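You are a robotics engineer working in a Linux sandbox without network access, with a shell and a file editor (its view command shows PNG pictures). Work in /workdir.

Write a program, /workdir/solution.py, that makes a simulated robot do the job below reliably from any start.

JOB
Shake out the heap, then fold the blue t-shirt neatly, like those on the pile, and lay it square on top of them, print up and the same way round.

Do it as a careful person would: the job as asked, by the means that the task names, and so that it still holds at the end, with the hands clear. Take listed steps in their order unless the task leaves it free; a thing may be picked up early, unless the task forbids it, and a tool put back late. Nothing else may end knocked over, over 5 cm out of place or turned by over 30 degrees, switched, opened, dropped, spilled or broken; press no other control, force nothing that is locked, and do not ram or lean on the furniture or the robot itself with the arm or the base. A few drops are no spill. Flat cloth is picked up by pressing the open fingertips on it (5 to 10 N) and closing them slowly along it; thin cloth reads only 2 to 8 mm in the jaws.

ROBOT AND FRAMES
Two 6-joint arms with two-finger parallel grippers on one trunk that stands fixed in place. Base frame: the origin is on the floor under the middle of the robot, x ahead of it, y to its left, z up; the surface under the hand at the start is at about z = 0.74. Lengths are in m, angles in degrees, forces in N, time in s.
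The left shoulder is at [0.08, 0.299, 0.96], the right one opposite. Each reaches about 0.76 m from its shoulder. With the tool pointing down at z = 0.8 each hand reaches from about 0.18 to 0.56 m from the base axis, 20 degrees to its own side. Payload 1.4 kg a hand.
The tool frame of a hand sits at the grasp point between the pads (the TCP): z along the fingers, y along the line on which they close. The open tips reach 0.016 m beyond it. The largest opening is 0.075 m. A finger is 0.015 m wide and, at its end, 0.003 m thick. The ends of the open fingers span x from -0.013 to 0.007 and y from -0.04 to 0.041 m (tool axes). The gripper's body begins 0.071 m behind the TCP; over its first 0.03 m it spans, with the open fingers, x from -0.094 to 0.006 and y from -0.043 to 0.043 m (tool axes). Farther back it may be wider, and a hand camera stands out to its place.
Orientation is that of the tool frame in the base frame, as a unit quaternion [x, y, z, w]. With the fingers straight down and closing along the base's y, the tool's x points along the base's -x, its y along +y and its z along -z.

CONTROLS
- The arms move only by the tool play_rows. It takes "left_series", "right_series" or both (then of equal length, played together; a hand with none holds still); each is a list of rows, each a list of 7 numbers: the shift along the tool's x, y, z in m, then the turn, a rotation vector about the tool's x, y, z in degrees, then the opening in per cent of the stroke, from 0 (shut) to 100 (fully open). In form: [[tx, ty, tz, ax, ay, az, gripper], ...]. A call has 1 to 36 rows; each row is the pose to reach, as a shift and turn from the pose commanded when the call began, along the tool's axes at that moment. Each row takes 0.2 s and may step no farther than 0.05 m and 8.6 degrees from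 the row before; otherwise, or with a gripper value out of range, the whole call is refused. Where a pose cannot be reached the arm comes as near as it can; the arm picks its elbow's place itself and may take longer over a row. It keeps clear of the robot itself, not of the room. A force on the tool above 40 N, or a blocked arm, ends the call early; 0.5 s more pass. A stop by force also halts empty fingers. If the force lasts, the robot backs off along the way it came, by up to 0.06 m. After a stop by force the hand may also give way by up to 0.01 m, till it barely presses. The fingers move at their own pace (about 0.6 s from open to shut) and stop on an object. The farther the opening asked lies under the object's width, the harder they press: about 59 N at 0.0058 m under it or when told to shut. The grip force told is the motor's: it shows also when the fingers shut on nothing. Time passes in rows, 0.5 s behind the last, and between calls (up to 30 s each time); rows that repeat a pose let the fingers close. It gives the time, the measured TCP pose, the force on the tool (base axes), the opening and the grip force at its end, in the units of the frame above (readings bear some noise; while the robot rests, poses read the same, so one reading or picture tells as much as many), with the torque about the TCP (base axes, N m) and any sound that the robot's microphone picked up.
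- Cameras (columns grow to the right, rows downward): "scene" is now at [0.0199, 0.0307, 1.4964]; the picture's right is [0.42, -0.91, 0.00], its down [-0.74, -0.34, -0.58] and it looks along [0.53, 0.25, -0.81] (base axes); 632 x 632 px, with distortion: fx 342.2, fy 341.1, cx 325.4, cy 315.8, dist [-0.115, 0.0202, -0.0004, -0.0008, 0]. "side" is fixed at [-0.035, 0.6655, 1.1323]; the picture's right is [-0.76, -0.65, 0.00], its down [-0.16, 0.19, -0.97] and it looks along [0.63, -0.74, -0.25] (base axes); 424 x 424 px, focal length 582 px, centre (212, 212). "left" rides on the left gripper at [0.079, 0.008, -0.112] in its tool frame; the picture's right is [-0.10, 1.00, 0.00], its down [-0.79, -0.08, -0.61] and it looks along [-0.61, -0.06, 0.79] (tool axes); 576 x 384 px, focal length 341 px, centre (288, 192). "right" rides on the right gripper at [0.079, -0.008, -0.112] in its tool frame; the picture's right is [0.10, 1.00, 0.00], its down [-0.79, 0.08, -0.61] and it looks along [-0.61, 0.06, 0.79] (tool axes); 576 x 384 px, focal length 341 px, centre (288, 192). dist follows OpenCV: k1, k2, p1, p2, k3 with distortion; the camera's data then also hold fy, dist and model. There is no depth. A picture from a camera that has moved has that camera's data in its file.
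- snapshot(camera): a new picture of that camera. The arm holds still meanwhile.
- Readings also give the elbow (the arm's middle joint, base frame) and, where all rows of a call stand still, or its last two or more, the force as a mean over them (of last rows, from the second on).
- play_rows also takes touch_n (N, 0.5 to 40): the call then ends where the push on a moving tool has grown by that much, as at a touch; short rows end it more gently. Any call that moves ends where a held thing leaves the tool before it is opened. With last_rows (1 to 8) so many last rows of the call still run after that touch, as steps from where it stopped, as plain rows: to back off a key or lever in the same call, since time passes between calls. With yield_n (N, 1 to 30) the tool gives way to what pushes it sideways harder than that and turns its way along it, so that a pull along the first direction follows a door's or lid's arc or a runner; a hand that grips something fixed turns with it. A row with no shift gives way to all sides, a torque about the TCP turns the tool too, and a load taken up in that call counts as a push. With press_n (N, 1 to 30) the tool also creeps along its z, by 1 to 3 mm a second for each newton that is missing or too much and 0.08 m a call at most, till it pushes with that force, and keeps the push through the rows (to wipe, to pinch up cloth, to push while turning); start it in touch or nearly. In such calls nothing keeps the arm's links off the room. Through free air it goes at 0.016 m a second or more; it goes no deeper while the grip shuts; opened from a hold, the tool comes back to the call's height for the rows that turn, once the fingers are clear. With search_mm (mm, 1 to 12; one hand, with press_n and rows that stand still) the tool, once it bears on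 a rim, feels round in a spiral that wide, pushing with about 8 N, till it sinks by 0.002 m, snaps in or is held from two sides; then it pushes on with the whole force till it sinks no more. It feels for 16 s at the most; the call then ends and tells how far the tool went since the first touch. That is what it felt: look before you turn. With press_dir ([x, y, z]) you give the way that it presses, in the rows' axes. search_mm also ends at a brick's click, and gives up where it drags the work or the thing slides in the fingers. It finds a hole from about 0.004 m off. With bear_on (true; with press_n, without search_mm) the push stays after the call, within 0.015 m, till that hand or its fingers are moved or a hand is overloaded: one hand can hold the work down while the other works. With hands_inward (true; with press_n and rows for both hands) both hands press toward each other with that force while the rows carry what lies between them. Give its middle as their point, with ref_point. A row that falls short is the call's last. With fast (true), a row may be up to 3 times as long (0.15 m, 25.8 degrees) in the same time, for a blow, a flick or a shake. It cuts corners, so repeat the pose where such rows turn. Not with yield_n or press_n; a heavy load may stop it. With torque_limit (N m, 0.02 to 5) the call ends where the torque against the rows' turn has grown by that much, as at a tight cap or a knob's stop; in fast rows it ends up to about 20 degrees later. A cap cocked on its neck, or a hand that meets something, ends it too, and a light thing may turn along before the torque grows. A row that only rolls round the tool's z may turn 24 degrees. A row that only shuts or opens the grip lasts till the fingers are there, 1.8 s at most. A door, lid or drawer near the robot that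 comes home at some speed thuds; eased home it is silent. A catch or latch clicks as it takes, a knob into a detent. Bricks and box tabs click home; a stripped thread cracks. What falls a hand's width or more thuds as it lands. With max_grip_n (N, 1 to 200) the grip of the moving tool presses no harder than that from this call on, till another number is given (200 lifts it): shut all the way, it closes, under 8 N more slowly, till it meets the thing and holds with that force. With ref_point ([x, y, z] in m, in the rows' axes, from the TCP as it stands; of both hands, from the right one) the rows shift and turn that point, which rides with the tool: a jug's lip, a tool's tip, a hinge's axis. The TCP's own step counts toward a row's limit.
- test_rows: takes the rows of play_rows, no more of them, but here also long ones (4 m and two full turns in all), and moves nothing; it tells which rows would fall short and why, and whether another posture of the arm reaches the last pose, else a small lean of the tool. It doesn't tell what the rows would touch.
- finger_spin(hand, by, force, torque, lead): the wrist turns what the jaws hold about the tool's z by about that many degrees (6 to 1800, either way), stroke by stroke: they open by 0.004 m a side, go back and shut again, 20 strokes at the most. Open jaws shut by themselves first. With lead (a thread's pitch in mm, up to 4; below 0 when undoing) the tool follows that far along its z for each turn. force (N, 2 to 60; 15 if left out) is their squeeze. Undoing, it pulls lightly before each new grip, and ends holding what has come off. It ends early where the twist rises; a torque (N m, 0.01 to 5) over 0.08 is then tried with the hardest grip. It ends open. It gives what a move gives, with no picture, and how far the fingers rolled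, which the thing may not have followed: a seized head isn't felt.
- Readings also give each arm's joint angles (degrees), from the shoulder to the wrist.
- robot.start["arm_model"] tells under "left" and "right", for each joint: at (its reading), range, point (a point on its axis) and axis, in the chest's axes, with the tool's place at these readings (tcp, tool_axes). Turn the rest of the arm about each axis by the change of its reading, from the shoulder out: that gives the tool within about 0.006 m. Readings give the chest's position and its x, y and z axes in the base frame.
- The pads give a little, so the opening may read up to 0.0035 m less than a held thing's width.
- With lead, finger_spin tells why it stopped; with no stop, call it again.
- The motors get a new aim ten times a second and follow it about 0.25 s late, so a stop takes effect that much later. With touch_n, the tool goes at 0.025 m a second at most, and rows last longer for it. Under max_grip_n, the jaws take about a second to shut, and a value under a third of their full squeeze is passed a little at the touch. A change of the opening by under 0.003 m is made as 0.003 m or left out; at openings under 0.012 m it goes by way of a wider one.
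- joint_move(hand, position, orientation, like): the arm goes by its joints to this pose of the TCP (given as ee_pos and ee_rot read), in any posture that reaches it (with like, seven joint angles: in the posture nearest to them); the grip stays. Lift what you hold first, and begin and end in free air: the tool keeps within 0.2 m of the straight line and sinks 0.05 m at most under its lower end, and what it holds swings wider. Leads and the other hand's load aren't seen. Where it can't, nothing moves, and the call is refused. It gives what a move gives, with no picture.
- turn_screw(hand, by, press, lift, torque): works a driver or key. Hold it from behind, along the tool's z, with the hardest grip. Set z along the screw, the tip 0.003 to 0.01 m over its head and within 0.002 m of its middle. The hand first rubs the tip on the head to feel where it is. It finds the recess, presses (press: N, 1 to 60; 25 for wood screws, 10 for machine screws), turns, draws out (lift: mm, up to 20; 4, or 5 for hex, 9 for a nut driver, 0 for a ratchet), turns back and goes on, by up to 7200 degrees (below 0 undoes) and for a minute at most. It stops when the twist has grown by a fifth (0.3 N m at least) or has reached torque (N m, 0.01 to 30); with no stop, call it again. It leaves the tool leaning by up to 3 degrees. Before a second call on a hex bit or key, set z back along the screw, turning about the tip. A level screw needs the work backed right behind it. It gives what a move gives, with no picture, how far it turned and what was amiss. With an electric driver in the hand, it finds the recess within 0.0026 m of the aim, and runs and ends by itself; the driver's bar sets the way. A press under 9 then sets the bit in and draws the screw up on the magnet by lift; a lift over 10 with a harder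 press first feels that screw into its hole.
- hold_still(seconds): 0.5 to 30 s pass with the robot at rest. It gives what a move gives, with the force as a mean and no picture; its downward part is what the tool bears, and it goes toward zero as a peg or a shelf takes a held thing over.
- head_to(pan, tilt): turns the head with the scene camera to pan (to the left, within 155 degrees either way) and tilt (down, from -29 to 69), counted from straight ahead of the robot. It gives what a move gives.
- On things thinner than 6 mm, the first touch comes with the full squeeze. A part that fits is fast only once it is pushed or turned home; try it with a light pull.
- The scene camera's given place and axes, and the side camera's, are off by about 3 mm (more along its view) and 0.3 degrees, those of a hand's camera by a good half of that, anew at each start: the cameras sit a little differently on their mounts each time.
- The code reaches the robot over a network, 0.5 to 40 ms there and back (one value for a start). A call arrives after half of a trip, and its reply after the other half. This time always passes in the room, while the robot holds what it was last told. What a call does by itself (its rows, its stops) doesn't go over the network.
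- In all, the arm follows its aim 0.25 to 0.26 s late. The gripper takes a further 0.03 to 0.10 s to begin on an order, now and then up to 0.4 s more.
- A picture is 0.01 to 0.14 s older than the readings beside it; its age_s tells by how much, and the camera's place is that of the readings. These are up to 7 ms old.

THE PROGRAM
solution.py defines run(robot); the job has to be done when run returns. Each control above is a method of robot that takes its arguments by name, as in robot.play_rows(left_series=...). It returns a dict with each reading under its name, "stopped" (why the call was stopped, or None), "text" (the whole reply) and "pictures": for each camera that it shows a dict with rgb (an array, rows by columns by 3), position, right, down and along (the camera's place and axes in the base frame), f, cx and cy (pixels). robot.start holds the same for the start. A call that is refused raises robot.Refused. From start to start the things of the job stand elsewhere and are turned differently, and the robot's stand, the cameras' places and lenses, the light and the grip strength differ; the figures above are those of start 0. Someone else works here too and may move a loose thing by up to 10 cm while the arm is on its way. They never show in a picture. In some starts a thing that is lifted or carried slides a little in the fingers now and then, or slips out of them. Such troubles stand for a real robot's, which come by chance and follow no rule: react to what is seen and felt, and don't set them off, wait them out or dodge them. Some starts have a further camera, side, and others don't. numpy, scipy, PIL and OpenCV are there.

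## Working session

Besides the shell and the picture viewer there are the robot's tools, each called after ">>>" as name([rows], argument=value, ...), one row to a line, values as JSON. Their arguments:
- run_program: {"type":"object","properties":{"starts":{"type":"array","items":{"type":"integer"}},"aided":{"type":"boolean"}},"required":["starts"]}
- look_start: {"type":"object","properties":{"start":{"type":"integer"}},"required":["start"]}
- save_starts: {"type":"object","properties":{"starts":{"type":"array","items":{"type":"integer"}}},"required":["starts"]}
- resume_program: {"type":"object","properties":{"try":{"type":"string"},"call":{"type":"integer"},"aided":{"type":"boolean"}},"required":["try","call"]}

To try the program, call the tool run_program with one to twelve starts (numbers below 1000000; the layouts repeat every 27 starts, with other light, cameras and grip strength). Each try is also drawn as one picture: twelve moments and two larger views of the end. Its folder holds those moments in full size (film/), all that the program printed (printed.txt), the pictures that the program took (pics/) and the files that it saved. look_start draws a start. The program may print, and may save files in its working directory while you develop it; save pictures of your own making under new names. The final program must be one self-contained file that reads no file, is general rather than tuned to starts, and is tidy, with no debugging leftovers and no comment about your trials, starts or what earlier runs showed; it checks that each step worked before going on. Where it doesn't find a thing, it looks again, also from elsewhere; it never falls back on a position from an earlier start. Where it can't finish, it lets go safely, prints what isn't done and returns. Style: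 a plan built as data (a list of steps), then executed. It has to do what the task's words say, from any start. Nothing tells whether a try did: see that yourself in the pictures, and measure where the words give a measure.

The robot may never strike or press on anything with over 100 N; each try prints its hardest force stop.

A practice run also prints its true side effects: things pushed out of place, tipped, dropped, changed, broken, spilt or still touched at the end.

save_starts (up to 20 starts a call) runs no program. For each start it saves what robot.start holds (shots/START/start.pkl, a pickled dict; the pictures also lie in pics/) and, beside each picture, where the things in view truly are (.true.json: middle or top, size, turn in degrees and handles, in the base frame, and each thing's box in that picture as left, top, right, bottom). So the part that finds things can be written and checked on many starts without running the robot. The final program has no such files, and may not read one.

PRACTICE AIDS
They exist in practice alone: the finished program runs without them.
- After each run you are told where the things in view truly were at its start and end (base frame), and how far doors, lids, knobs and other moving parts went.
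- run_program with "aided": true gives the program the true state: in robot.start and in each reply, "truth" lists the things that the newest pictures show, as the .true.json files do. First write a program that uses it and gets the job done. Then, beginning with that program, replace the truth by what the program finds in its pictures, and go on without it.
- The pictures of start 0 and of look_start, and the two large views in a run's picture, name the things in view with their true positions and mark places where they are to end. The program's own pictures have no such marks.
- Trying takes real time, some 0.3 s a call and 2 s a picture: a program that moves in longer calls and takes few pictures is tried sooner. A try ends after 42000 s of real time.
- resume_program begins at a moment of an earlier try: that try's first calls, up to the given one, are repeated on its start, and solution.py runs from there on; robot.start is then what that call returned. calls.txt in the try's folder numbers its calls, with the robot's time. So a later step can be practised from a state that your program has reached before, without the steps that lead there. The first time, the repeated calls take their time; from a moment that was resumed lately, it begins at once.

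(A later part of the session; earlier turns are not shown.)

```bash
cd /workdir && for s in 0 1 2 3 4 5 6 7 9 10 11 13; do echo "== $s"; grep -E "STEP|TROUBLE|MISS|misfit|slack|strip|held at|STOP|Error|Trace|TEXT" runs/016_start$s/log.txt | grep -v LOOK | sed -e 's/STEP find.*//; s/STEP shake.*//; s/  span /s/; s/ slack / /' | cut -c1-110 | tr '\n' '|' | sed 's/  */ /g'; echo; done
```

```text
== 0
||STEP spread the shirt t 19.6|s0.414 0.007 False| body misfit 0.0073 area 0.092 [0.538 0.095] -16.8 face up True|s0.451 0.005 True| body misfit 0.0078 area 0.121 [0.633 0.109] -21.325 face up False|s0.450 0.015 False| body misfit 0.0034 area 0.120 [0.58 0.175] -0.75 face up False|STEP lay it flat t 89.3| body misfit 0.0034 area 0.120 [0.58 0.175] -0.75 face up False| flat misfit 0.0075 area 0.151 [0.493 0.303] -89.05 True|STEP fold its sides under t 106.9| held at [array([ 0.039, -0.095]), array([ 0.454, -0.101])]|STEP fold it in half and lay it on the pile t 121.5| strip [0.399 0.1 ] 90.5 [0.478 0.177]|
== 1
||STEP spread the shirt t 19.1|s0.428 0.000 False|s0.462 0.002 False| body misfit 0.0074 area 0.093 [0.518 0.247] 30.175 face up False|s0.455 0.000 True| body misfit 0.0047 area 0.095 [0.529 0.219] 26.05 face up True|s0.413 0.012 False|
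== 2
||STEP spread the shirt t 19.0|s0.420 0.014 False|s0.466 0.010 False| body misfit 0.0053 area 0.102 [0.538 0.205] 22.925 face up False|s0.431 0.012 False| body misfit 0.0053 area 0.095 [0.459 0.201] 19.2 face up False| MISS ['left']|s0.362 0.006 False|s0.466 0.007 False|
== 3
||STEP spread the shirt t 22.6|s0.432 0.004 False| body misfit 0.0079 area 0.107 [0.602 0.156] -11.2 face up True|s0.434 0.005 True|s0.442 0.010 True| body misfit 0.0075 area 0.115 [0.631 0.108] -20.325 face up False|s0.450 0.001 False| body misfit 0.0021 area 0.117 [0.579 0.183] -1.375 face up False|STEP lay it flat t 125.7| body misfit 0.0021 area 0.117 [0.579 0.183] -1.375 face up False| flat misfit 0.0073 area 0.159 [0.446 0.332] -80.95 True|STEP fold its sides under t 144.2| held at [array([ 0.036, -0.093]), array([ 0.454, -0.098])]|STEP fold it in half and lay it on the pile t 162.5| strip [0.392 0.121] 89.5 [0.48 0.176]| MISS ['left']| #87 t=173.4 real=1794 rows=9 STOP=stopped in row 9 (left hand): the force on the tool passed its limit at 42| TEXT ['stops so far: 1, the hardest at 42 N', 'stopped in row 9 (left hand): the force on the tool passe|TROUBLE stopped in row 9 (left hand): the force on the tool passed its limit at 42 N (the readings are from af| TEXT ['stops so far: 1, the hardest at 42 N']| TEXT ['stops so far: 1, the hardest at 42 N']|
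== 4
||STEP spread the shirt t 19.3|TROUBLE the left hand has lost the cloth|STEP spread the shirt t 36.3|s0.426 0.002 True| body misfit 0.0082 area 0.086 [0.513 0.111] -35.5 face up False|s0.400 0.000 False|s0.458 0.006 True| body misfit 0.0054 area 0.147 [0.667 0.152] -1.05 face up False|s0.433 0.000 False| body misfit 0.0029 area 0.126 [0.589 0.113] -10.875 face up False|STEP lay it flat t 153.9| body misfit 0.0029 area 0.126 [0.589 0.113] -10.875 face up False| flat misfit 0.0071 area 0.161 [0.495 0.299] -97.8 False|TROUBLE the shirt does not lie flat on its back|STEP spread the shirt t 176.0|
== 5
||STEP spread the shirt t 23.5|s0.487 0.010 True| body misfit 0.0075 area 0.124 [0.622 0.196] 10.325 face up False|s0.469 0.003 False| body misfit 0.0034 area 0.114 [0.559 0.165] -1.675 face up False|STEP lay it flat t 89.5| body misfit 0.0034 area 0.114 [0.559 0.165] -1.675 face up False| flat misfit 0.0072 area 0.176 [0.424 0.352] -79.05 True|STEP fold its sides under t 106.7| held at [array([ 0.043, -0.096]), array([ 0.466, -0.102])]|STEP fold it in half and lay it on the pile t 125.3| strip [0.37 0.118] 88.0 [0.485 0.182]| #65 t=133.1 real=1381 rows=7 STOP=stopped in row 7 (left hand): the force on the tool passed its limit at 54| TEXT ['stops so far: 1, the hardest at 54 N', 'stopped in row 7 (left hand): the force on the tool passe|TROUBLE stopped in row 7 (left hand): the force on the tool passed its limit at 54 N (the readings are from af| TEXT ['stops so far: 1, the hardest at 54 N']|
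== 6
||STEP spread the shirt t 23.2|s0.430 0.001 False|s0.420 0.008 False|s0.461 0.002 False| body misfit 0.0040 area 0.132 [0.657 0.173] 0.575 face up False|STEP lay it flat t 124.5| body misfit 0.0040 area 0.132 [0.657 0.173] 0.575 face up False| flat misfit 0.0065 area 0.164 [0.48 0.305] -94.125 True|STEP fold its sides under t 141.7| held at [array([ 0.039, -0.103]), array([ 0.454, -0.102])]|STEP fold it in half and lay it on the pile t 155.9| strip [0.388 0.094] 89.5 [0.479 0.189]|
== 7
||STEP spread the shirt t 18.8|s0.440 0.010 True| body misfit 0.0078 area 0.113 [0.643 0.128] -14.375 face up False|s0.444 0.000 False| body misfit 0.0027 area 0.103 [0.562 0.176] -3.55 face up False|STEP lay it flat t 79.0| body misfit 0.0027 area 0.103 [0.562 0.176] -3.55 face up False| flat misfit 0.0072 area 0.161 [0.482 0.336] -86.0 True|STEP fold its sides under t 95.8| held at [array([ 0.04 , -0.098]), array([ 0.459, -0.103])]|STEP fold it in half and lay it on the pile t 114.0| strip [0.395 0.126] 92.0 [0.475 0.177]| MISS ['left']|
== 9
||STEP spread the shirt t 23.0|s0.432 0.000 False| body misfit 0.0025 area 0.125 [0.58 0.167] -1.7 face up False|STEP lay it flat t 42.1| body misfit 0.0025 area 0.125 [0.58 0.167] -1.7 face up False| MISS ['right']| flat misfit 0.0072 area 0.165 [0.393 0.332] -73.125 False|TROUBLE the shirt does not lie flat on its back|STEP spread the shirt t 62.7| TEXT ['right hand out of reach, approached as far as the arm can: row 1 (row 1: the arm would meet the o| TEXT ['the left upper arm leant on something, up to 11 N']| TEXT ['right hand out of reach, approached as far as the arm can: row 1 (row 1: the arm would meet the o|s0.450 0.000 False| body misfit 0.0038 area 0.116 [0.551 0.139] -1.0 face up False|STEP lay it flat t 88.0| body misfit 0.0038 area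 0.116 [0.551 0.139] -1.0 face up False| flat misfit 0.0081 area 0.164 [0.415 0.338] -76.95 False|TROUBLE the shirt does not lie flat on its back|STEP spread the shirt t 105.3|s0.479 0.014 False| body misfit 0.0080 area 0.123 [0.61 0.113] -17.425 face up False|s0.463 0.000 False| body misfit 0.0026 area 0.116 [0.566 0.153] -4.25 face up False|STEP lay it flat t 156.7| body misfit 0.0026 area 0.116 [0.566 0.153] -4.25 face up False| MISS ['right']| flat misfit 0.0088 area 0.154 [0.411 0.326] -76.925 True| body misfit 0.0063 area 0.154 [ 0.521 -0.13 ] -74.2 face up True| flat misfit 0.0077 area 0.161 [0.436 0.339] -79.45 True|STEP fold its sides under t 198.3| held at [array([ 0.042, -0.094]), array([ 0.45 , -0.102])]|STEP fold it in half and lay it on the pile t 217.1| strip [0.39 0.125] 85.5 [0.478 0.181]|
== 10
||STEP spread the shirt t 22.8|s0.434 0.006 False| body misfit 0.0083 area 0.119 [0.622 0.247] 18.55 face up True|s0.462 0.010 False| body misfit 0.0074 area 0.110 [0.598 0.19 ] -7.3 face up True|s0.461 0.000 True|s0.482 0.001 False| body misfit 0.0078 area 0.129 [0.635 0.147] -19.375 face up False|s0.496 0.004 False| body misfit 0.0038 area 0.133 [0.586 0.206] -0.375 face up False|STEP lay it flat t 146.4| body misfit 0.0038 area 0.133 [0.586 0.206] -0.375 face up False| flat misfit 0.0078 area 0.162 [0.43 0.343] -80.375 True|STEP fold its sides under t 164.2| held at [array([ 0.057, -0.099]), array([ 0.454, -0.1 ])]|STEP fold it in half and lay it on the pile t 182.8| strip [0.38 0.109] 89.5 [0.484 0.189]| #103 t=189.5 real=1850 rows=7 STOP=stopped in row 5 (left hand): the force on the tool passed its limit at 5| TEXT ['stops so far: 1, the hardest at 58 N', "stopped in row 5 (left hand): the force on the tool passe|TROUBLE stopped in row 5 (left hand): the force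 on the tool passed its limit at 58 N (the readings are from af| TEXT ['stops so far: 1, the hardest at 58 N']|
== 11
||STEP spread the shirt t 18.7|s0.419 0.000 False| body misfit 0.0072 area 0.086 [0.448 0.086] -30.125 face up False|s0.474 0.002 False| body misfit 0.0041 area 0.134 [0.668 0.218] 1.175 face up True|STEP lay it flat t 86.4| body misfit 0.0041 area 0.134 [0.668 0.218] 1.175 face up True| flat misfit 0.0073 area 0.152 [0.444 0.342] -81.375 True|STEP fold its sides under t 104.2| held at [array([ 0.039, -0.096]), array([ 0.456, -0.109])]|STEP fold it in half and lay it on the pile t 122.6| strip [0.369 0.129] 92.5 [0.468 0.181]| #72 t=129.6 real=1374 rows=7 STOP=stopped in row 5 (left hand): the force on the tool passed its limit at 66| TEXT ['stops so far: 1, the hardest at 66 N', 'stopped in row 5 (left hand): the force on the tool passe|TROUBLE stopped in row 5 (left hand): the force on the tool passed its limit at 66 N (the readings are from af| TEXT ['stops so far: 1, the hardest at 66 N']|
== 13
||STEP spread the shirt t 23.5|s0.431 0.009 False| body misfit 0.0019 area 0.121 [0.602 0.236] 2.7 face up False|STEP lay it flat t 47.8| body misfit 0.0019 area 0.121 [0.602 0.236] 2.7 face up False| flat misfit 0.0077 area 0.153 [0.355 0.397] -65.55 False|TROUBLE the shirt does not lie flat on its back|STEP spread the shirt t 69.6| TEXT ['right hand out of reach, approached as far as the arm can: row 1 (row 1: the arm would meet the o| TEXT ['right hand out of reach, approached as far as the arm can: row 9 (row 9: the arm is stretched; sh|s0.349 0.000 False| body misfit 0.0024 area 0.108 [0.541 0.256] 11.95 face up False|STEP lay it flat t 94.5| body misfit 0.0024 area 0.108 [0.541 0.256] 11.95 face up False| flat misfit 0.0071 area 0.169 [0.354 0.396] -65.575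 False|TROUBLE the shirt does not lie flat on its back|STEP spread the shirt t 111.9| TEXT ["right hand out of reach, approached as far as the arm can: row 3 (row 3: the arm would meet the r| TEXT ["right hand out of reach, approached as far as the arm can: row 1 (row 1: the arm would meet the r| TEXT ["right hand out of reach, approached as far as the arm can: row 1 (row 1: the arm would meet the r| TEXT ["right hand out of reach, approached as far as the arm can: row 1 (row 1: the arm would meet the r| TEXT ["right hand out of reach, approached as far as the arm can: row 1 (row 1: the arm would meet the r|TROUBLE an arm keeps falling short of its path|STEP spread the shirt t 128.2| TEXT ["right hand out of reach, approached as far as the arm can: row 4 (row 4: the arm would meet the r| TEXT ["right hand out of reach, approached as far as the arm can: row 1 (row 1: the arm would meet the r| TEXT ["right hand out of reach, approached as far as the arm can: row 1 (row 1: the arm would meet the r| TEXT ["right hand out of reach, approached as far as the arm can: row 1 (row 1: the arm would meet the r| TEXT ["right hand out of reach, approached as far as the arm can: row 1 (row 1: the arm would meet the r|TROUBLE an arm keeps falling short of its path|STEP spread the shirt t 144.0| TEXT ["right hand out of reach, approached as far as the arm can: row 4 (row 4: the arm would meet the r| TEXT ["right hand out of reach, approached as far as the arm can: row 1 (row 1: the arm would meet the r| TEXT ["right hand out of reach, approached as far as the arm can: row 1 (row 1: the arm would meet the r| TEXT ["right hand out of reach, approached as far as the arm can: row 1 (row 1: the arm would meet the r| TEXT ["right hand out of reach, approached as far as the arm can: row 1 (row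 1: the arm would meet the r|TROUBLE an arm keeps falling short of its path|STEP spread the shirt t 160.2| TEXT ["right hand out of reach, approached as far as the arm can: row 4 (row 4: the arm would meet the r| TEXT ["right hand out of reach, approached as far as the arm can: row 1 (row 1: the arm would meet the r| TEXT ["right hand out of reach, approached as far as the arm can: row 1 (row 1: the arm would meet the r| TEXT ["right hand out of reach, approached as far as the arm can: row 1 (row 1: the arm would meet the r| TEXT ["right hand out of reach, approached as far as the arm can: row 1 (row 1: the arm would meet the r|TROUBLE an arm keeps falling short of its path|STEP spread the shirt t 176.1|
```

View /workdir/runs/016_start0/film.png

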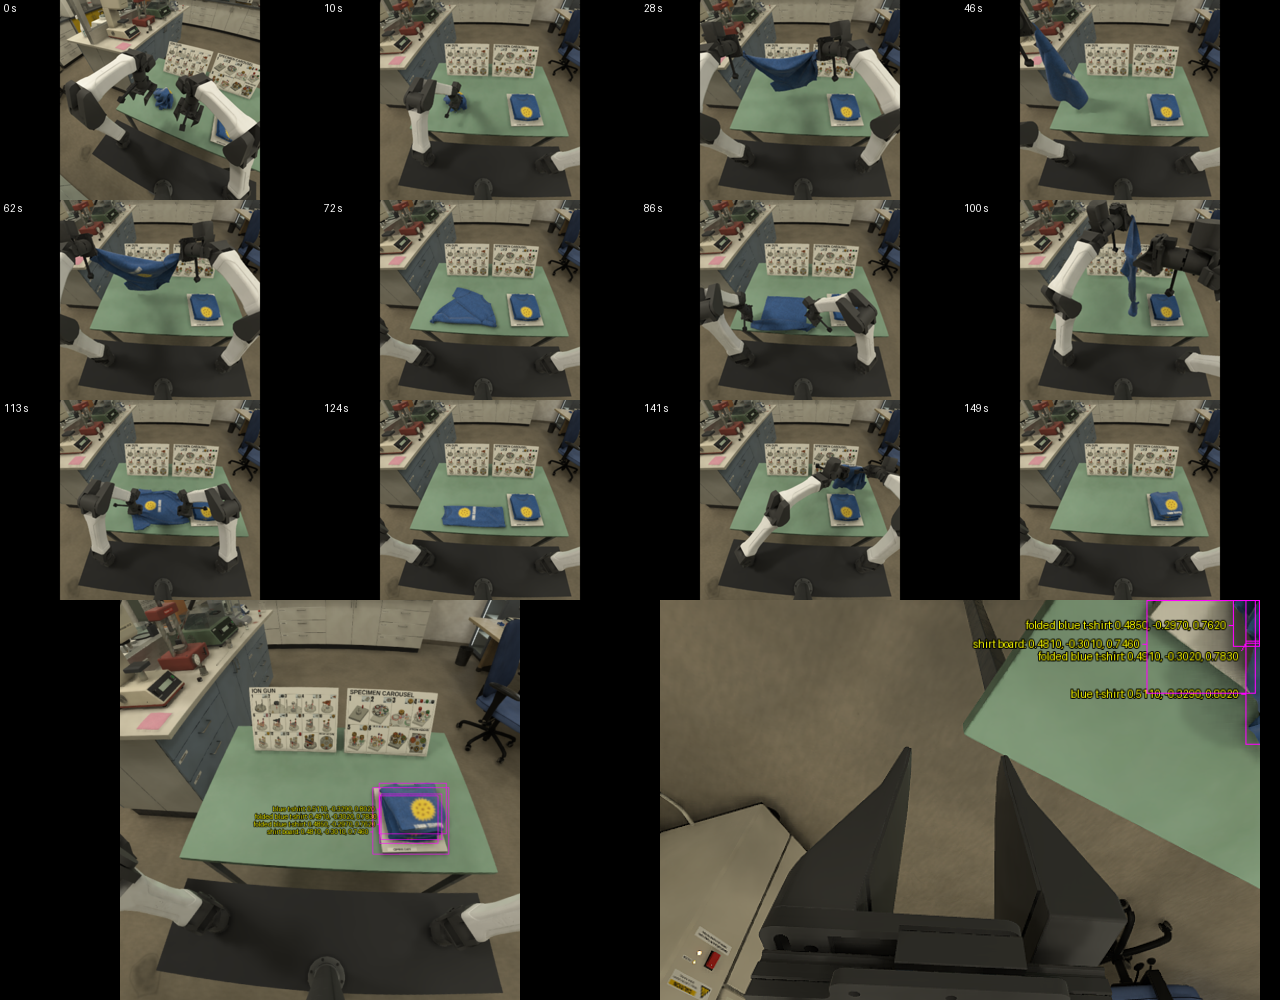

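```bash
cd /workdir && ls && ls dev runs | head -150 && wc -l dev/*.py solution.py
```

```text
dev
pics
runs
shots
solution.py
start0
tmp
dev:
build.sh
chain.py
d_log.py
d_resume.py
d_tail.py
e1.py
e2.py
e3.py
e4.py
e5.py
geo.py
grid.py
ik.py
kin.py
lab.py
lib0.py
mock.py
mock2.py
mont.py
p0_head.py
p1_arm.py
p1_five_old.py
p1_old.py
p2_old.py
p2_see.py
p3_flap_old.py
p3_job.py
p3_shoulder_old.py
p3_side_old.py
seq.py
short.sh
tops.py
vis0.py
x_swing.py

runs:
003_start10
004_start0
004_start10
004_start19
005_start0
005_start1
005_start10
005_start12
005_start14
005_start17
005_start19
005_start24
005_start3
005_start4
005_start7
005_start9
006_start0
006_start10
006_start14
006_start3
007_start3
008_start14
009_start1001
009_start1002
009_start1004
009_start1005
009_start1010
009_start1015
009_start1017
009_start13
009_start15
009_start23
009_start25
009_start8
010_start0
010_start1
010_start10
010_start13
010_start2
010_start3
010_start4
010_start5
010_start6
010_start7
010_start8
010_start9
011_start0
011_start1
011_start10
011_start11
011_start15
011_start3
011_start4
011_start5
011_start6
011_start7
011_start8
011_start9
012_start0
013_start0
014_start4
015_start3
016_start0
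016_start1
016_start10
016_start11
016_start13
016_start2
016_start3
016_start4
016_start5
016_start6
016_start7
016_start9
    29 dev/chain.py
    36 dev/d_log.py
     6 dev/d_resume.py
     8 dev/d_tail.py
    16 dev/e1.py
    25 dev/e2.py
    90 dev/e3.py
    40 dev/e4.py
    13 dev/e5.py
    28 dev/geo.py
     8 dev/grid.py
    19 dev/ik.py
    22 dev/kin.py
    21 dev/lab.py
    41 dev/lib0.py
    31 dev/mock.py
    74 dev/mock2.py
    14 dev/mont.py
    14 dev/p0_head.py
   247 dev/p1_arm.py
   235 dev/p1_five_old.py
   190 dev/p1_old.py
   264 dev/p2_old.py
   262 dev/p2_see.py
   425 dev/p3_flap_old.py
   412 dev/p3_job.py
   382 dev/p3_shoulder_old.py
   406 dev/p3_side_old.py
     9 dev/seq.py
    23 dev/tops.py
    43 dev/vis0.py
    14 dev/x_swing.py
   985 solution.py
  4432 total
```

```bash
cd /workdir && cat dev/p0_head.py dev/d_log.py dev/p1_arm.py
```

```text
import itertools
import math

import cv2
import numpy as np
from scipy import ndimage
from scipy.spatial.distance import cdist
from scipy.spatial.transform import Rotation

TABLE, PILE_TOP = 0.74, 0.793
FOLDED, BOARD = np.array([0.244, 0.215]), np.array([0.30, 0.25])
HANDS = ("left", "right")


import time, pickle, json, traceback
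np.set_printoptions(precision=3, suppress=True, linewidth=200, legacy="1.25")
LOG = {"t0": time.time(), "n": 0, "moves": [], "looks": [], "time": 0, "limit": 175, "step": ""}
def log(*a):
    if a[0] == "STEP": LOG["step"] = a[1]
    with open("log.txt", "a") as f: print(*a, file=f)
class TimeUp(Exception): pass
class Counting:
    def __init__(s, r): s._r = r; s.start = r.start; s.Refused = r.Refused
    def __getattr__(s, name):
        def f(**kw):
            early = LOG["step"].startswith(("shake", "spread"))
            if early and LOG["time"] > LOG["limit"] and name == "snapshot": raise TimeUp()
            o = getattr(s._r, name)(**kw); LOG["n"] += 1; LOG["last"] = o; LOG["time"] = o.get("time", LOG["time"])
            if name == "joint_move": log("  #%d joint_move" % LOG["n"], o["time"])
            return o
        return f
def log_move(arms, paths, chunk):
    r = arms.reading
    s = f"  #{LOG['n']} t={r['time']} real={time.time()-LOG['t0']:.0f} rows={len(chunk)}" + (f" STOP={r['stopped']}" if r['stopped'] else "")
    gap = min(arm_gaps(row.get('left', arms.pose['left'])[None, :6], row.get('right', arms.pose['right'])[None, :6])[0, 0] for row in chunk)
    if gap < 0.06: s += f" gap={gap:.3f}"
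    for h in paths:
        s += f"\n      {h[0]} {arms.pose[h][:3]} y{arms.pose[h][3]:.0f} t{arms.pose[h][4]:.0f} b{arms.pose[h][5]:.0f} err={((arms.position(h)-arms.pose[h][:3])*1000).round().astype(int)} F={np.round(r[h+'_wrist_force']).astype(int)} w={arms.width(h)*1000:.1f}"
    extra = [l for l in r['text'].split('\n') if not l.startswith(('left_', 'right_', 'time', 'chest', 'head', 'left joints allow', 'right joints allow'))]
    if extra: s += f"\n      TEXT {extra}"
    log(s)
    LOG["moves"].append(dict(n=LOG['n'], rows=chunk, r={k: v for k, v in r.items() if k not in ('pictures', 'arm_model')}))
    pickle.dump(LOG["moves"], open("moves.pkl", "wb"))
def log_look(reply, tag=""):
    t = [t for t in reply.get("truth", []) if t["name"] == "blue t-shirt"]
    log(f"  #{LOG['n']} LOOK {tag}", *([{k: v for k, v in t[0].items() if k not in ("name", "corners")}] if t else []))
    LOG["looks"].append(dict(n=LOG['n'], tag=tag, truth=reply.get("truth"), r={k: v for k, v in reply.items() if k not in ('pictures', 'text', 'arm_model', 'truth')}))
    pickle.dump(LOG["looks"], open("looks.pkl", "wb"))


class Trouble(Exception):
    """A step did not work out."""


def heading(vector):
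    return math.degrees(math.atan2(vector[1], vector[0]))


def unit(angle):
    return np.array([math.cos(math.radians(angle)), math.sin(math.radians(angle))])


def wrap(angle):
    return (angle + 180) % 360 - 180


def distance(a, b):
    return float(np.linalg.norm(np.asarray(a) - b))


def to_base(origin, angle, points):
    """Points given along and to the left of a heading, in the base frame."""
    return origin + np.asarray(points) @ np.array([unit(angle), unit(angle + 90)])


def to_local(origin, angle, points):
    return (np.asarray(points) - origin) @ np.array([unit(angle), unit(angle + 90)]).T


# ---------------------------------------------------------------- arm geometry
# A pose is (x, y, z, yaw, tilt, bank): the fingertips are at x, y, z and pinch a ridge that runs along the heading yaw.
# The fingers lean from straight down by tilt toward that heading, and by bank about the ridge to its left.

SHOULDER = {"left": np.array([0.06, 0.3, 0.96]), "right": np.array([0.06, -0.3, 0.96])}
UPPER_ARM, FOREARM, FOREARM_BEND = 0.264, math.hypot(0.245, 0.06), math.atan2(0.06, 0.245)
JOINT_LOW, JOINT_HIGH = np.array([-140, -60, 6, -82, 10, -110]), np.array([140, 110, 164, 82, 170, 110])
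PLATE_LOW, PLATE_HIGH = np.array([-0.3, -0.42, 0.765]), np.array([0.157, 0.42, 0.842])
HAND_POINTS = np.array([[0, 0, -0.016], [-0.02, 0, -0.061], [-0.042, 0, -0.106], [-0.044, 0, -0.146], [0.079, 0, -0.128]])
RADII_AT_PLATE = np.array([0.04] * 4 + [0.069] * 2 + [0.033, 0.059, 0.059, 0.068, 0.03])
RADII_AT_ARM = np.array([0.075, 0.051, 0.051, 0.051, 0.03, 0.064, 0.025, 0.028, 0.039, 0.044, 0.008])
PINCH_REACH, FINGERTIP = 0.675, 0.016


def tool_axes(poses):
    return Rotation.from_euler("ZXY", poses[..., [3, 5, 4]] * [1, 1, -1] + [0, 0, 180], degrees=True).as_matrix()


def tool_frame(pose):
    """Place and axes of the tool frame at a pose."""
    axes = tool_axes(pose)
    return pose[:3] - FINGERTIP * axes[:, 2], axes


def turn_between(a, b):
    """The most that the tool turns while its angles change evenly from one pose to another."""
    yaw, tilt, bank = (b - a)[3:6]
    return math.sqrt(yaw**2 + tilt**2 + bank**2 + max(0, *(-2 * yaw * tilt * math.sin(math.radians(pose[5])) for pose in (a, b))))


def solve_arm(hand, poses):
    """Joint angles, spare reach, and points along the forearm and hand."""
    axes = tool_axes(poses)
    x, y, z = np.moveaxis(axes, -1, 0)
    wrist = poses[:, :3] - 0.1823 * z - 0.044 * x - SHOULDER[hand]
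    swing = np.arctan2(wrist[:, 1], wrist[:, 0])
    out, up = np.stack([np.cos(swing), np.sin(swing), 0 * swing], axis=-1), np.array([0.0, 0.0, 1.0])
    aside = np.arcsin(np.clip(z[:, 1] * out[:, 0] - z[:, 0] * out[:, 1], -1, 1))
    pitch = np.arctan2(-z[:, 2], (z * out).sum(axis=1))
    r, h = (wrist * out).sum(axis=1) - 0.02 - 0.074 * np.cos(pitch), wrist[:, 2] + 0.074 * np.sin(pitch)
    d = np.clip(np.hypot(r, h), 0.02, UPPER_ARM + FOREARM - 1e-6)
    upper = np.arctan2(h, r) + np.arccos((UPPER_ARM**2 + d * d - FOREARM**2) / (2 * UPPER_ARM * d))
    fore = upper - np.arccos((d * d - UPPER_ARM**2 - FOREARM**2) / (2 * UPPER_ARM * FOREARM)) - FOREARM_BEND
    level = -out * np.sin(pitch)[:, None] - up * np.cos(pitch)[:, None]
    roll = np.arctan2(-(y * level).sum(axis=1), (x * level).sum(axis=1))
    joints = np.degrees(np.stack([swing, np.pi / 2 - upper, upper - fore, pitch + fore, np.pi / 2 + aside, roll], axis=-1))
    elbow = out * (0.02 + UPPER_ARM * np.cos(upper))[:, None] + up * UPPER_ARM * np.sin(upper)[:, None]
    forearm_end = out * (r + 0.02)[:, None] + up * h[:, None]
    arm = np.stack([elbow + t * (forearm_end - elbow) for t in (0, 0.25, 0.5, 0.75, 1)] + [wrist], axis=1)
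    points = np.concatenate([SHOULDER[hand] + arm, poses[:, None, :3] + np.einsum("kj,nij->nki", HAND_POINTS, axes)], axis=1)
    return joints, UPPER_ARM + FOREARM - np.hypot(r, h), points


def arm_gaps(left_poses, right_poses):
    """The gap between the arms for each left pose (rows) with each right pose (columns)."""
    left, right = solve_arm("left", left_poses)[2], solve_arm("right", right_poses)[2]
    gaps = cdist(left.reshape(-1, 3), right.reshape(-1, 3)).reshape(*left.shape[:2], *right.shape[:2])
    return (gaps - RADII_AT_ARM[:, None, None] - RADII_AT_ARM).min(axis=(1, 3))


TURNS = np.array(sorted(((0, 0, 0, yaw, tilt, 0) for yaw in range(-120, 121, 6) for tilt in range(-120, 121, 3)), key=np.linalg.norm), float)
BANKED_TURNS = np.array(sorted(((0, 0, 0, *turn) for turn in itertools.product(range(-60, 61, 6), repeat=3)), key=np.linalg.norm), float)


def facing(hand, point, z, tilt=8.0, yaw=None):
    """A pose over a point with the hand facing away from its shoulder, or turned from there toward yaw."""
    away = heading(np.asarray(point[:2]) - SHOULDER[hand][:2])
    return np.array([point[0], point[1], z, away + (0 if yaw is None else np.clip(yaw - away, -95, 95)), tilt, 0])


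def leaning(hand, point, z, lean, yaw):
    """A pose over a point with the fingers leaning away from the shoulder and their ridge along yaw."""
    along, left = math.sin(math.radians(lean)) * unit(heading(point - SHOULDER[hand][:2]) - yaw)
    return np.array([*point, z, yaw, math.degrees(math.asin(along)), heading([math.cos(math.radians(lean)), left])])


# ---------------------------------------------------------------- moving

class Arms:
    """Plays paths of poses and keeps track of what each hand was last told."""

    def __init__(self, robot):
        self.robot, self.reading = robot, robot.start
        self.pose, self.frame, self.unsure, self.pile = {}, {}, set(), None
        self.opening = {hand: 100.0 if self.width(hand) > 0.01 else 0.0 for hand in HANDS}
        for hand in HANDS:
            self.adopt_reading(hand)

    def position(self, hand):
        return self.reading[hand + "_ee_pos"] + Rotation.from_quat(self.reading[hand + "_ee_rot"]).apply([0, 0, FINGERTIP])

    def width(self, hand):
        return self.reading[hand + "_gripper_width"]

    def holds(self, hand):
        return self.opening[hand] < 10 and self.width(hand) > 0.0007

    def adopt_reading(self, hand):
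        turn = Rotation.from_quat(self.reading[hand + "_ee_rot"])
        yaw, bank, pitch = turn.as_euler("ZXY", degrees=True)
        self.pose[hand] = np.array([*self.position(hand), yaw, wrap(180 - pitch), bank])
        self.frame[hand] = (np.array(self.reading[hand + "_ee_pos"]), turn.as_matrix())
        self.unsure.add(hand)

    def anchor(self, hand):
        """Tells a hand its pose outright, so that later shifts start from a known place."""
        place, axes = self.frame[hand]
        self.reading = self.robot.joint_move(hand=hand, position=place.tolist(), orientation=Rotation.from_matrix(axes).as_quat().tolist())
        self.unsure.discard(hand)

    def allowed(self, hand, poses):
        """Which poses are in reach and keep the hand off table, pile, base plate and its own shoulder."""
        joints, spare, points = solve_arm(hand, poses)
        to_plate = np.linalg.norm(points - np.clip(points, PLATE_LOW, PLATE_HIGH), axis=-1) - RADII_AT_PLATE
        camera = points[:, -1, 2] + np.maximum(TABLE - poses[:, 2], 0)
        over_pile = self.pile is not None and np.all(np.abs(to_local(*self.pile, points[:, -1, :2])) < FOLDED / 2 + 0.04, axis=1)
        return ((spare > 0.006) & (np.abs(poses[:, 4] - 55) < 71) & (np.abs(poses[:, 5]) < 85) & np.all((joints > JOINT_LOW) & (joints < JOINT_HIGH), axis=1)
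                & (to_plate.min(axis=1) > 0.008) & (camera > np.where(over_pile, PILE_TOP, TABLE) + 0.038)
                & (np.linalg.norm(points[:, 4:] - SHOULDER[hand], axis=-1).min(axis=1) > 0.12))

    def near_poses(self, hand, pose, count):
        """Some allowed poses at this place, the least turned first; if there are none, at the nearest place with some."""
        pose, turns = np.array(pose, float), BANKED_TURNS if abs(pose[5]) > 5 else TURNS
        for _ in range(40):
            options = np.empty((0, 6))
            for some in np.split(turns, [200, 1000]):
                options = np.vstack([options, (pose + some)[self.allowed(hand, pose + some)]])
                if len(options) >= count:
                    break
            if len(options):
                return options[:count]
            away = pose[:2] - SHOULDER[hand][:2]
            pose[:2] += 0.006 * (-away / np.linalg.norm(away) if np.linalg.norm(away) > 0.5 else unit(0))
        raise Trouble(f"the {hand} hand cannot reach its place")

    def resolved(self, wishes):
        """Allowed poses near the wished ones that keep the arms apart, and the gap between the arms."""
        poses = {hand: np.array(wishes.get(hand, self.pose[hand]), float)[None] for hand in HANDS}
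        if all(self.allowed(hand, poses[hand])[0] for hand in wishes) and arm_gaps(*poses.values()) > 0.035:
            return {hand: poses[hand][0] for hand in wishes}, 0.035
        for count, stride in ((6, 1), (60, 1), (300, 5)):
            left, right = (self.near_poses(hand, poses[hand][0], count)[::stride] if hand in wishes else poses[hand] for hand in HANDS)
            gaps = arm_gaps(left, right)
            if gaps.max() > 0.035:
                break
        turned = [np.linalg.norm((some - poses[hand])[:, 3:], axis=1) for hand, some in zip(HANDS, (left, right))]
        cost = np.hypot(turned[0][:, None], turned[1]) + 3000 * np.maximum(0.035 - gaps, 0)
        i, j = np.unravel_index(np.argmin(cost), cost.shape)
        return {hand: pose for hand, pose in zip(HANDS, (left[i], right[j])) if hand in wishes}, gaps[i, j]

    def rows_through(self, paths, step, turn):
        """Pose and opening of each hand, row by row, along waypoints (pose, opening); None keeps what was."""
        def needed(a, b):
            return max(1, *(math.ceil(max(distance(a[hand][:3], b[hand][:3]) / step, turn_between(a[hand], b[hand]) / turn) - 0.03)
                            for hand in a))

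        def settled(row):
            poses = self.resolved({hand: state[:6] for hand, state in row.items()})[0]
            return {hand: np.append(poses[hand], row[hand][6]) for hand in row}

        def between(a, b, count):
            return [{hand: a[hand] + (b[hand] - a[hand]) * k / count for hand in a} for k in range(1, count + 1)]

        rows = [{hand: np.append(self.pose[hand], self.opening[hand]) for hand in paths}]
        for waypoint in zip(*paths.values()):
            goal = {hand: np.append(rows[-1][hand][:6] if pose is None else pose, rows[-1][hand][6] if opening is None else opening)
                    for hand, (pose, opening) in zip(paths, waypoint)}
            if all(pose is None for pose, _ in waypoint):
                rows.append(goal)
                continue
            goal = settled(goal)
            for row in [settled(row) for row in between(rows[-1], goal, needed(rows[-1], goal))[:-1]] + [goal]:
                rows += between(rows[-1], row, needed(rows[-1], row))
        return rows[1:]

    def play(self, paths, speed=0.225):
        """Moves the named hands together through their waypoints."""
        fast = speed > 0.24
        rows = self.rows_through(paths, speed * 0.2, min(24.0, 34 * speed) if fast else 8.0)
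        shortfalls = 0
        while rows:
            played = self.play_rows(rows[:36], fast)
            rows = rows[played:]
            if self.reading["stopped"]:
                raise Trouble(self.reading["stopped"])
            if "out of reach" in self.reading["text"]:
                shortfalls += 1
                if shortfalls > 4:
                    raise Trouble("an arm keeps falling short of its path")
                if rows:
                    rows[:1] = self.rows_through({hand: [(state[:6], state[6])] for hand, state in rows[0].items()},
                                                 speed * 0.2, 8.0)

    def play_rows(self, rows, fast):
        """Plays rows in one call and returns how many of them were played."""
        series = {}
        for hand in rows[0]:
            origin, axes = self.frame[hand]
            series[hand + "_series"] = [
                [*((tool_frame(row[hand])[0] - origin) @ axes).tolist(),
                 *Rotation.from_matrix(axes.T @ tool_axes(row[hand])).as_rotvec(degrees=True).tolist(),
                 float(np.clip(row[hand][6], 0, 100))] for row in rows]
        self.reading = self.robot.play_rows(**series, fast=fast)
        cut_short = self.reading["stopped"] or "out of reach" in self.reading["text"]
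        last = len(rows) - 1
        if cut_short:
            last = int(np.argmin([sum(distance(row[hand][:3], self.position(hand)) for hand in row) for row in rows]))
        for hand, state in rows[last].items():
            self.pose[hand], self.opening[hand], self.frame[hand] = state[:6].copy(), state[6], tool_frame(state)
        log_move(self, rows[0], rows)  # DEV
        if cut_short:
            for hand in rows[0]:
                self.adopt_reading(hand)
        return last + 1

    def shifted(self, hand, up=0.0, back=0.0):
        """The hand's pose, raised and drawn back along the fingers."""
        return self.pose[hand] + [*([0, 0, up] - back * tool_axes(self.pose[hand])[:, 2]), 0, 0, 0]
```

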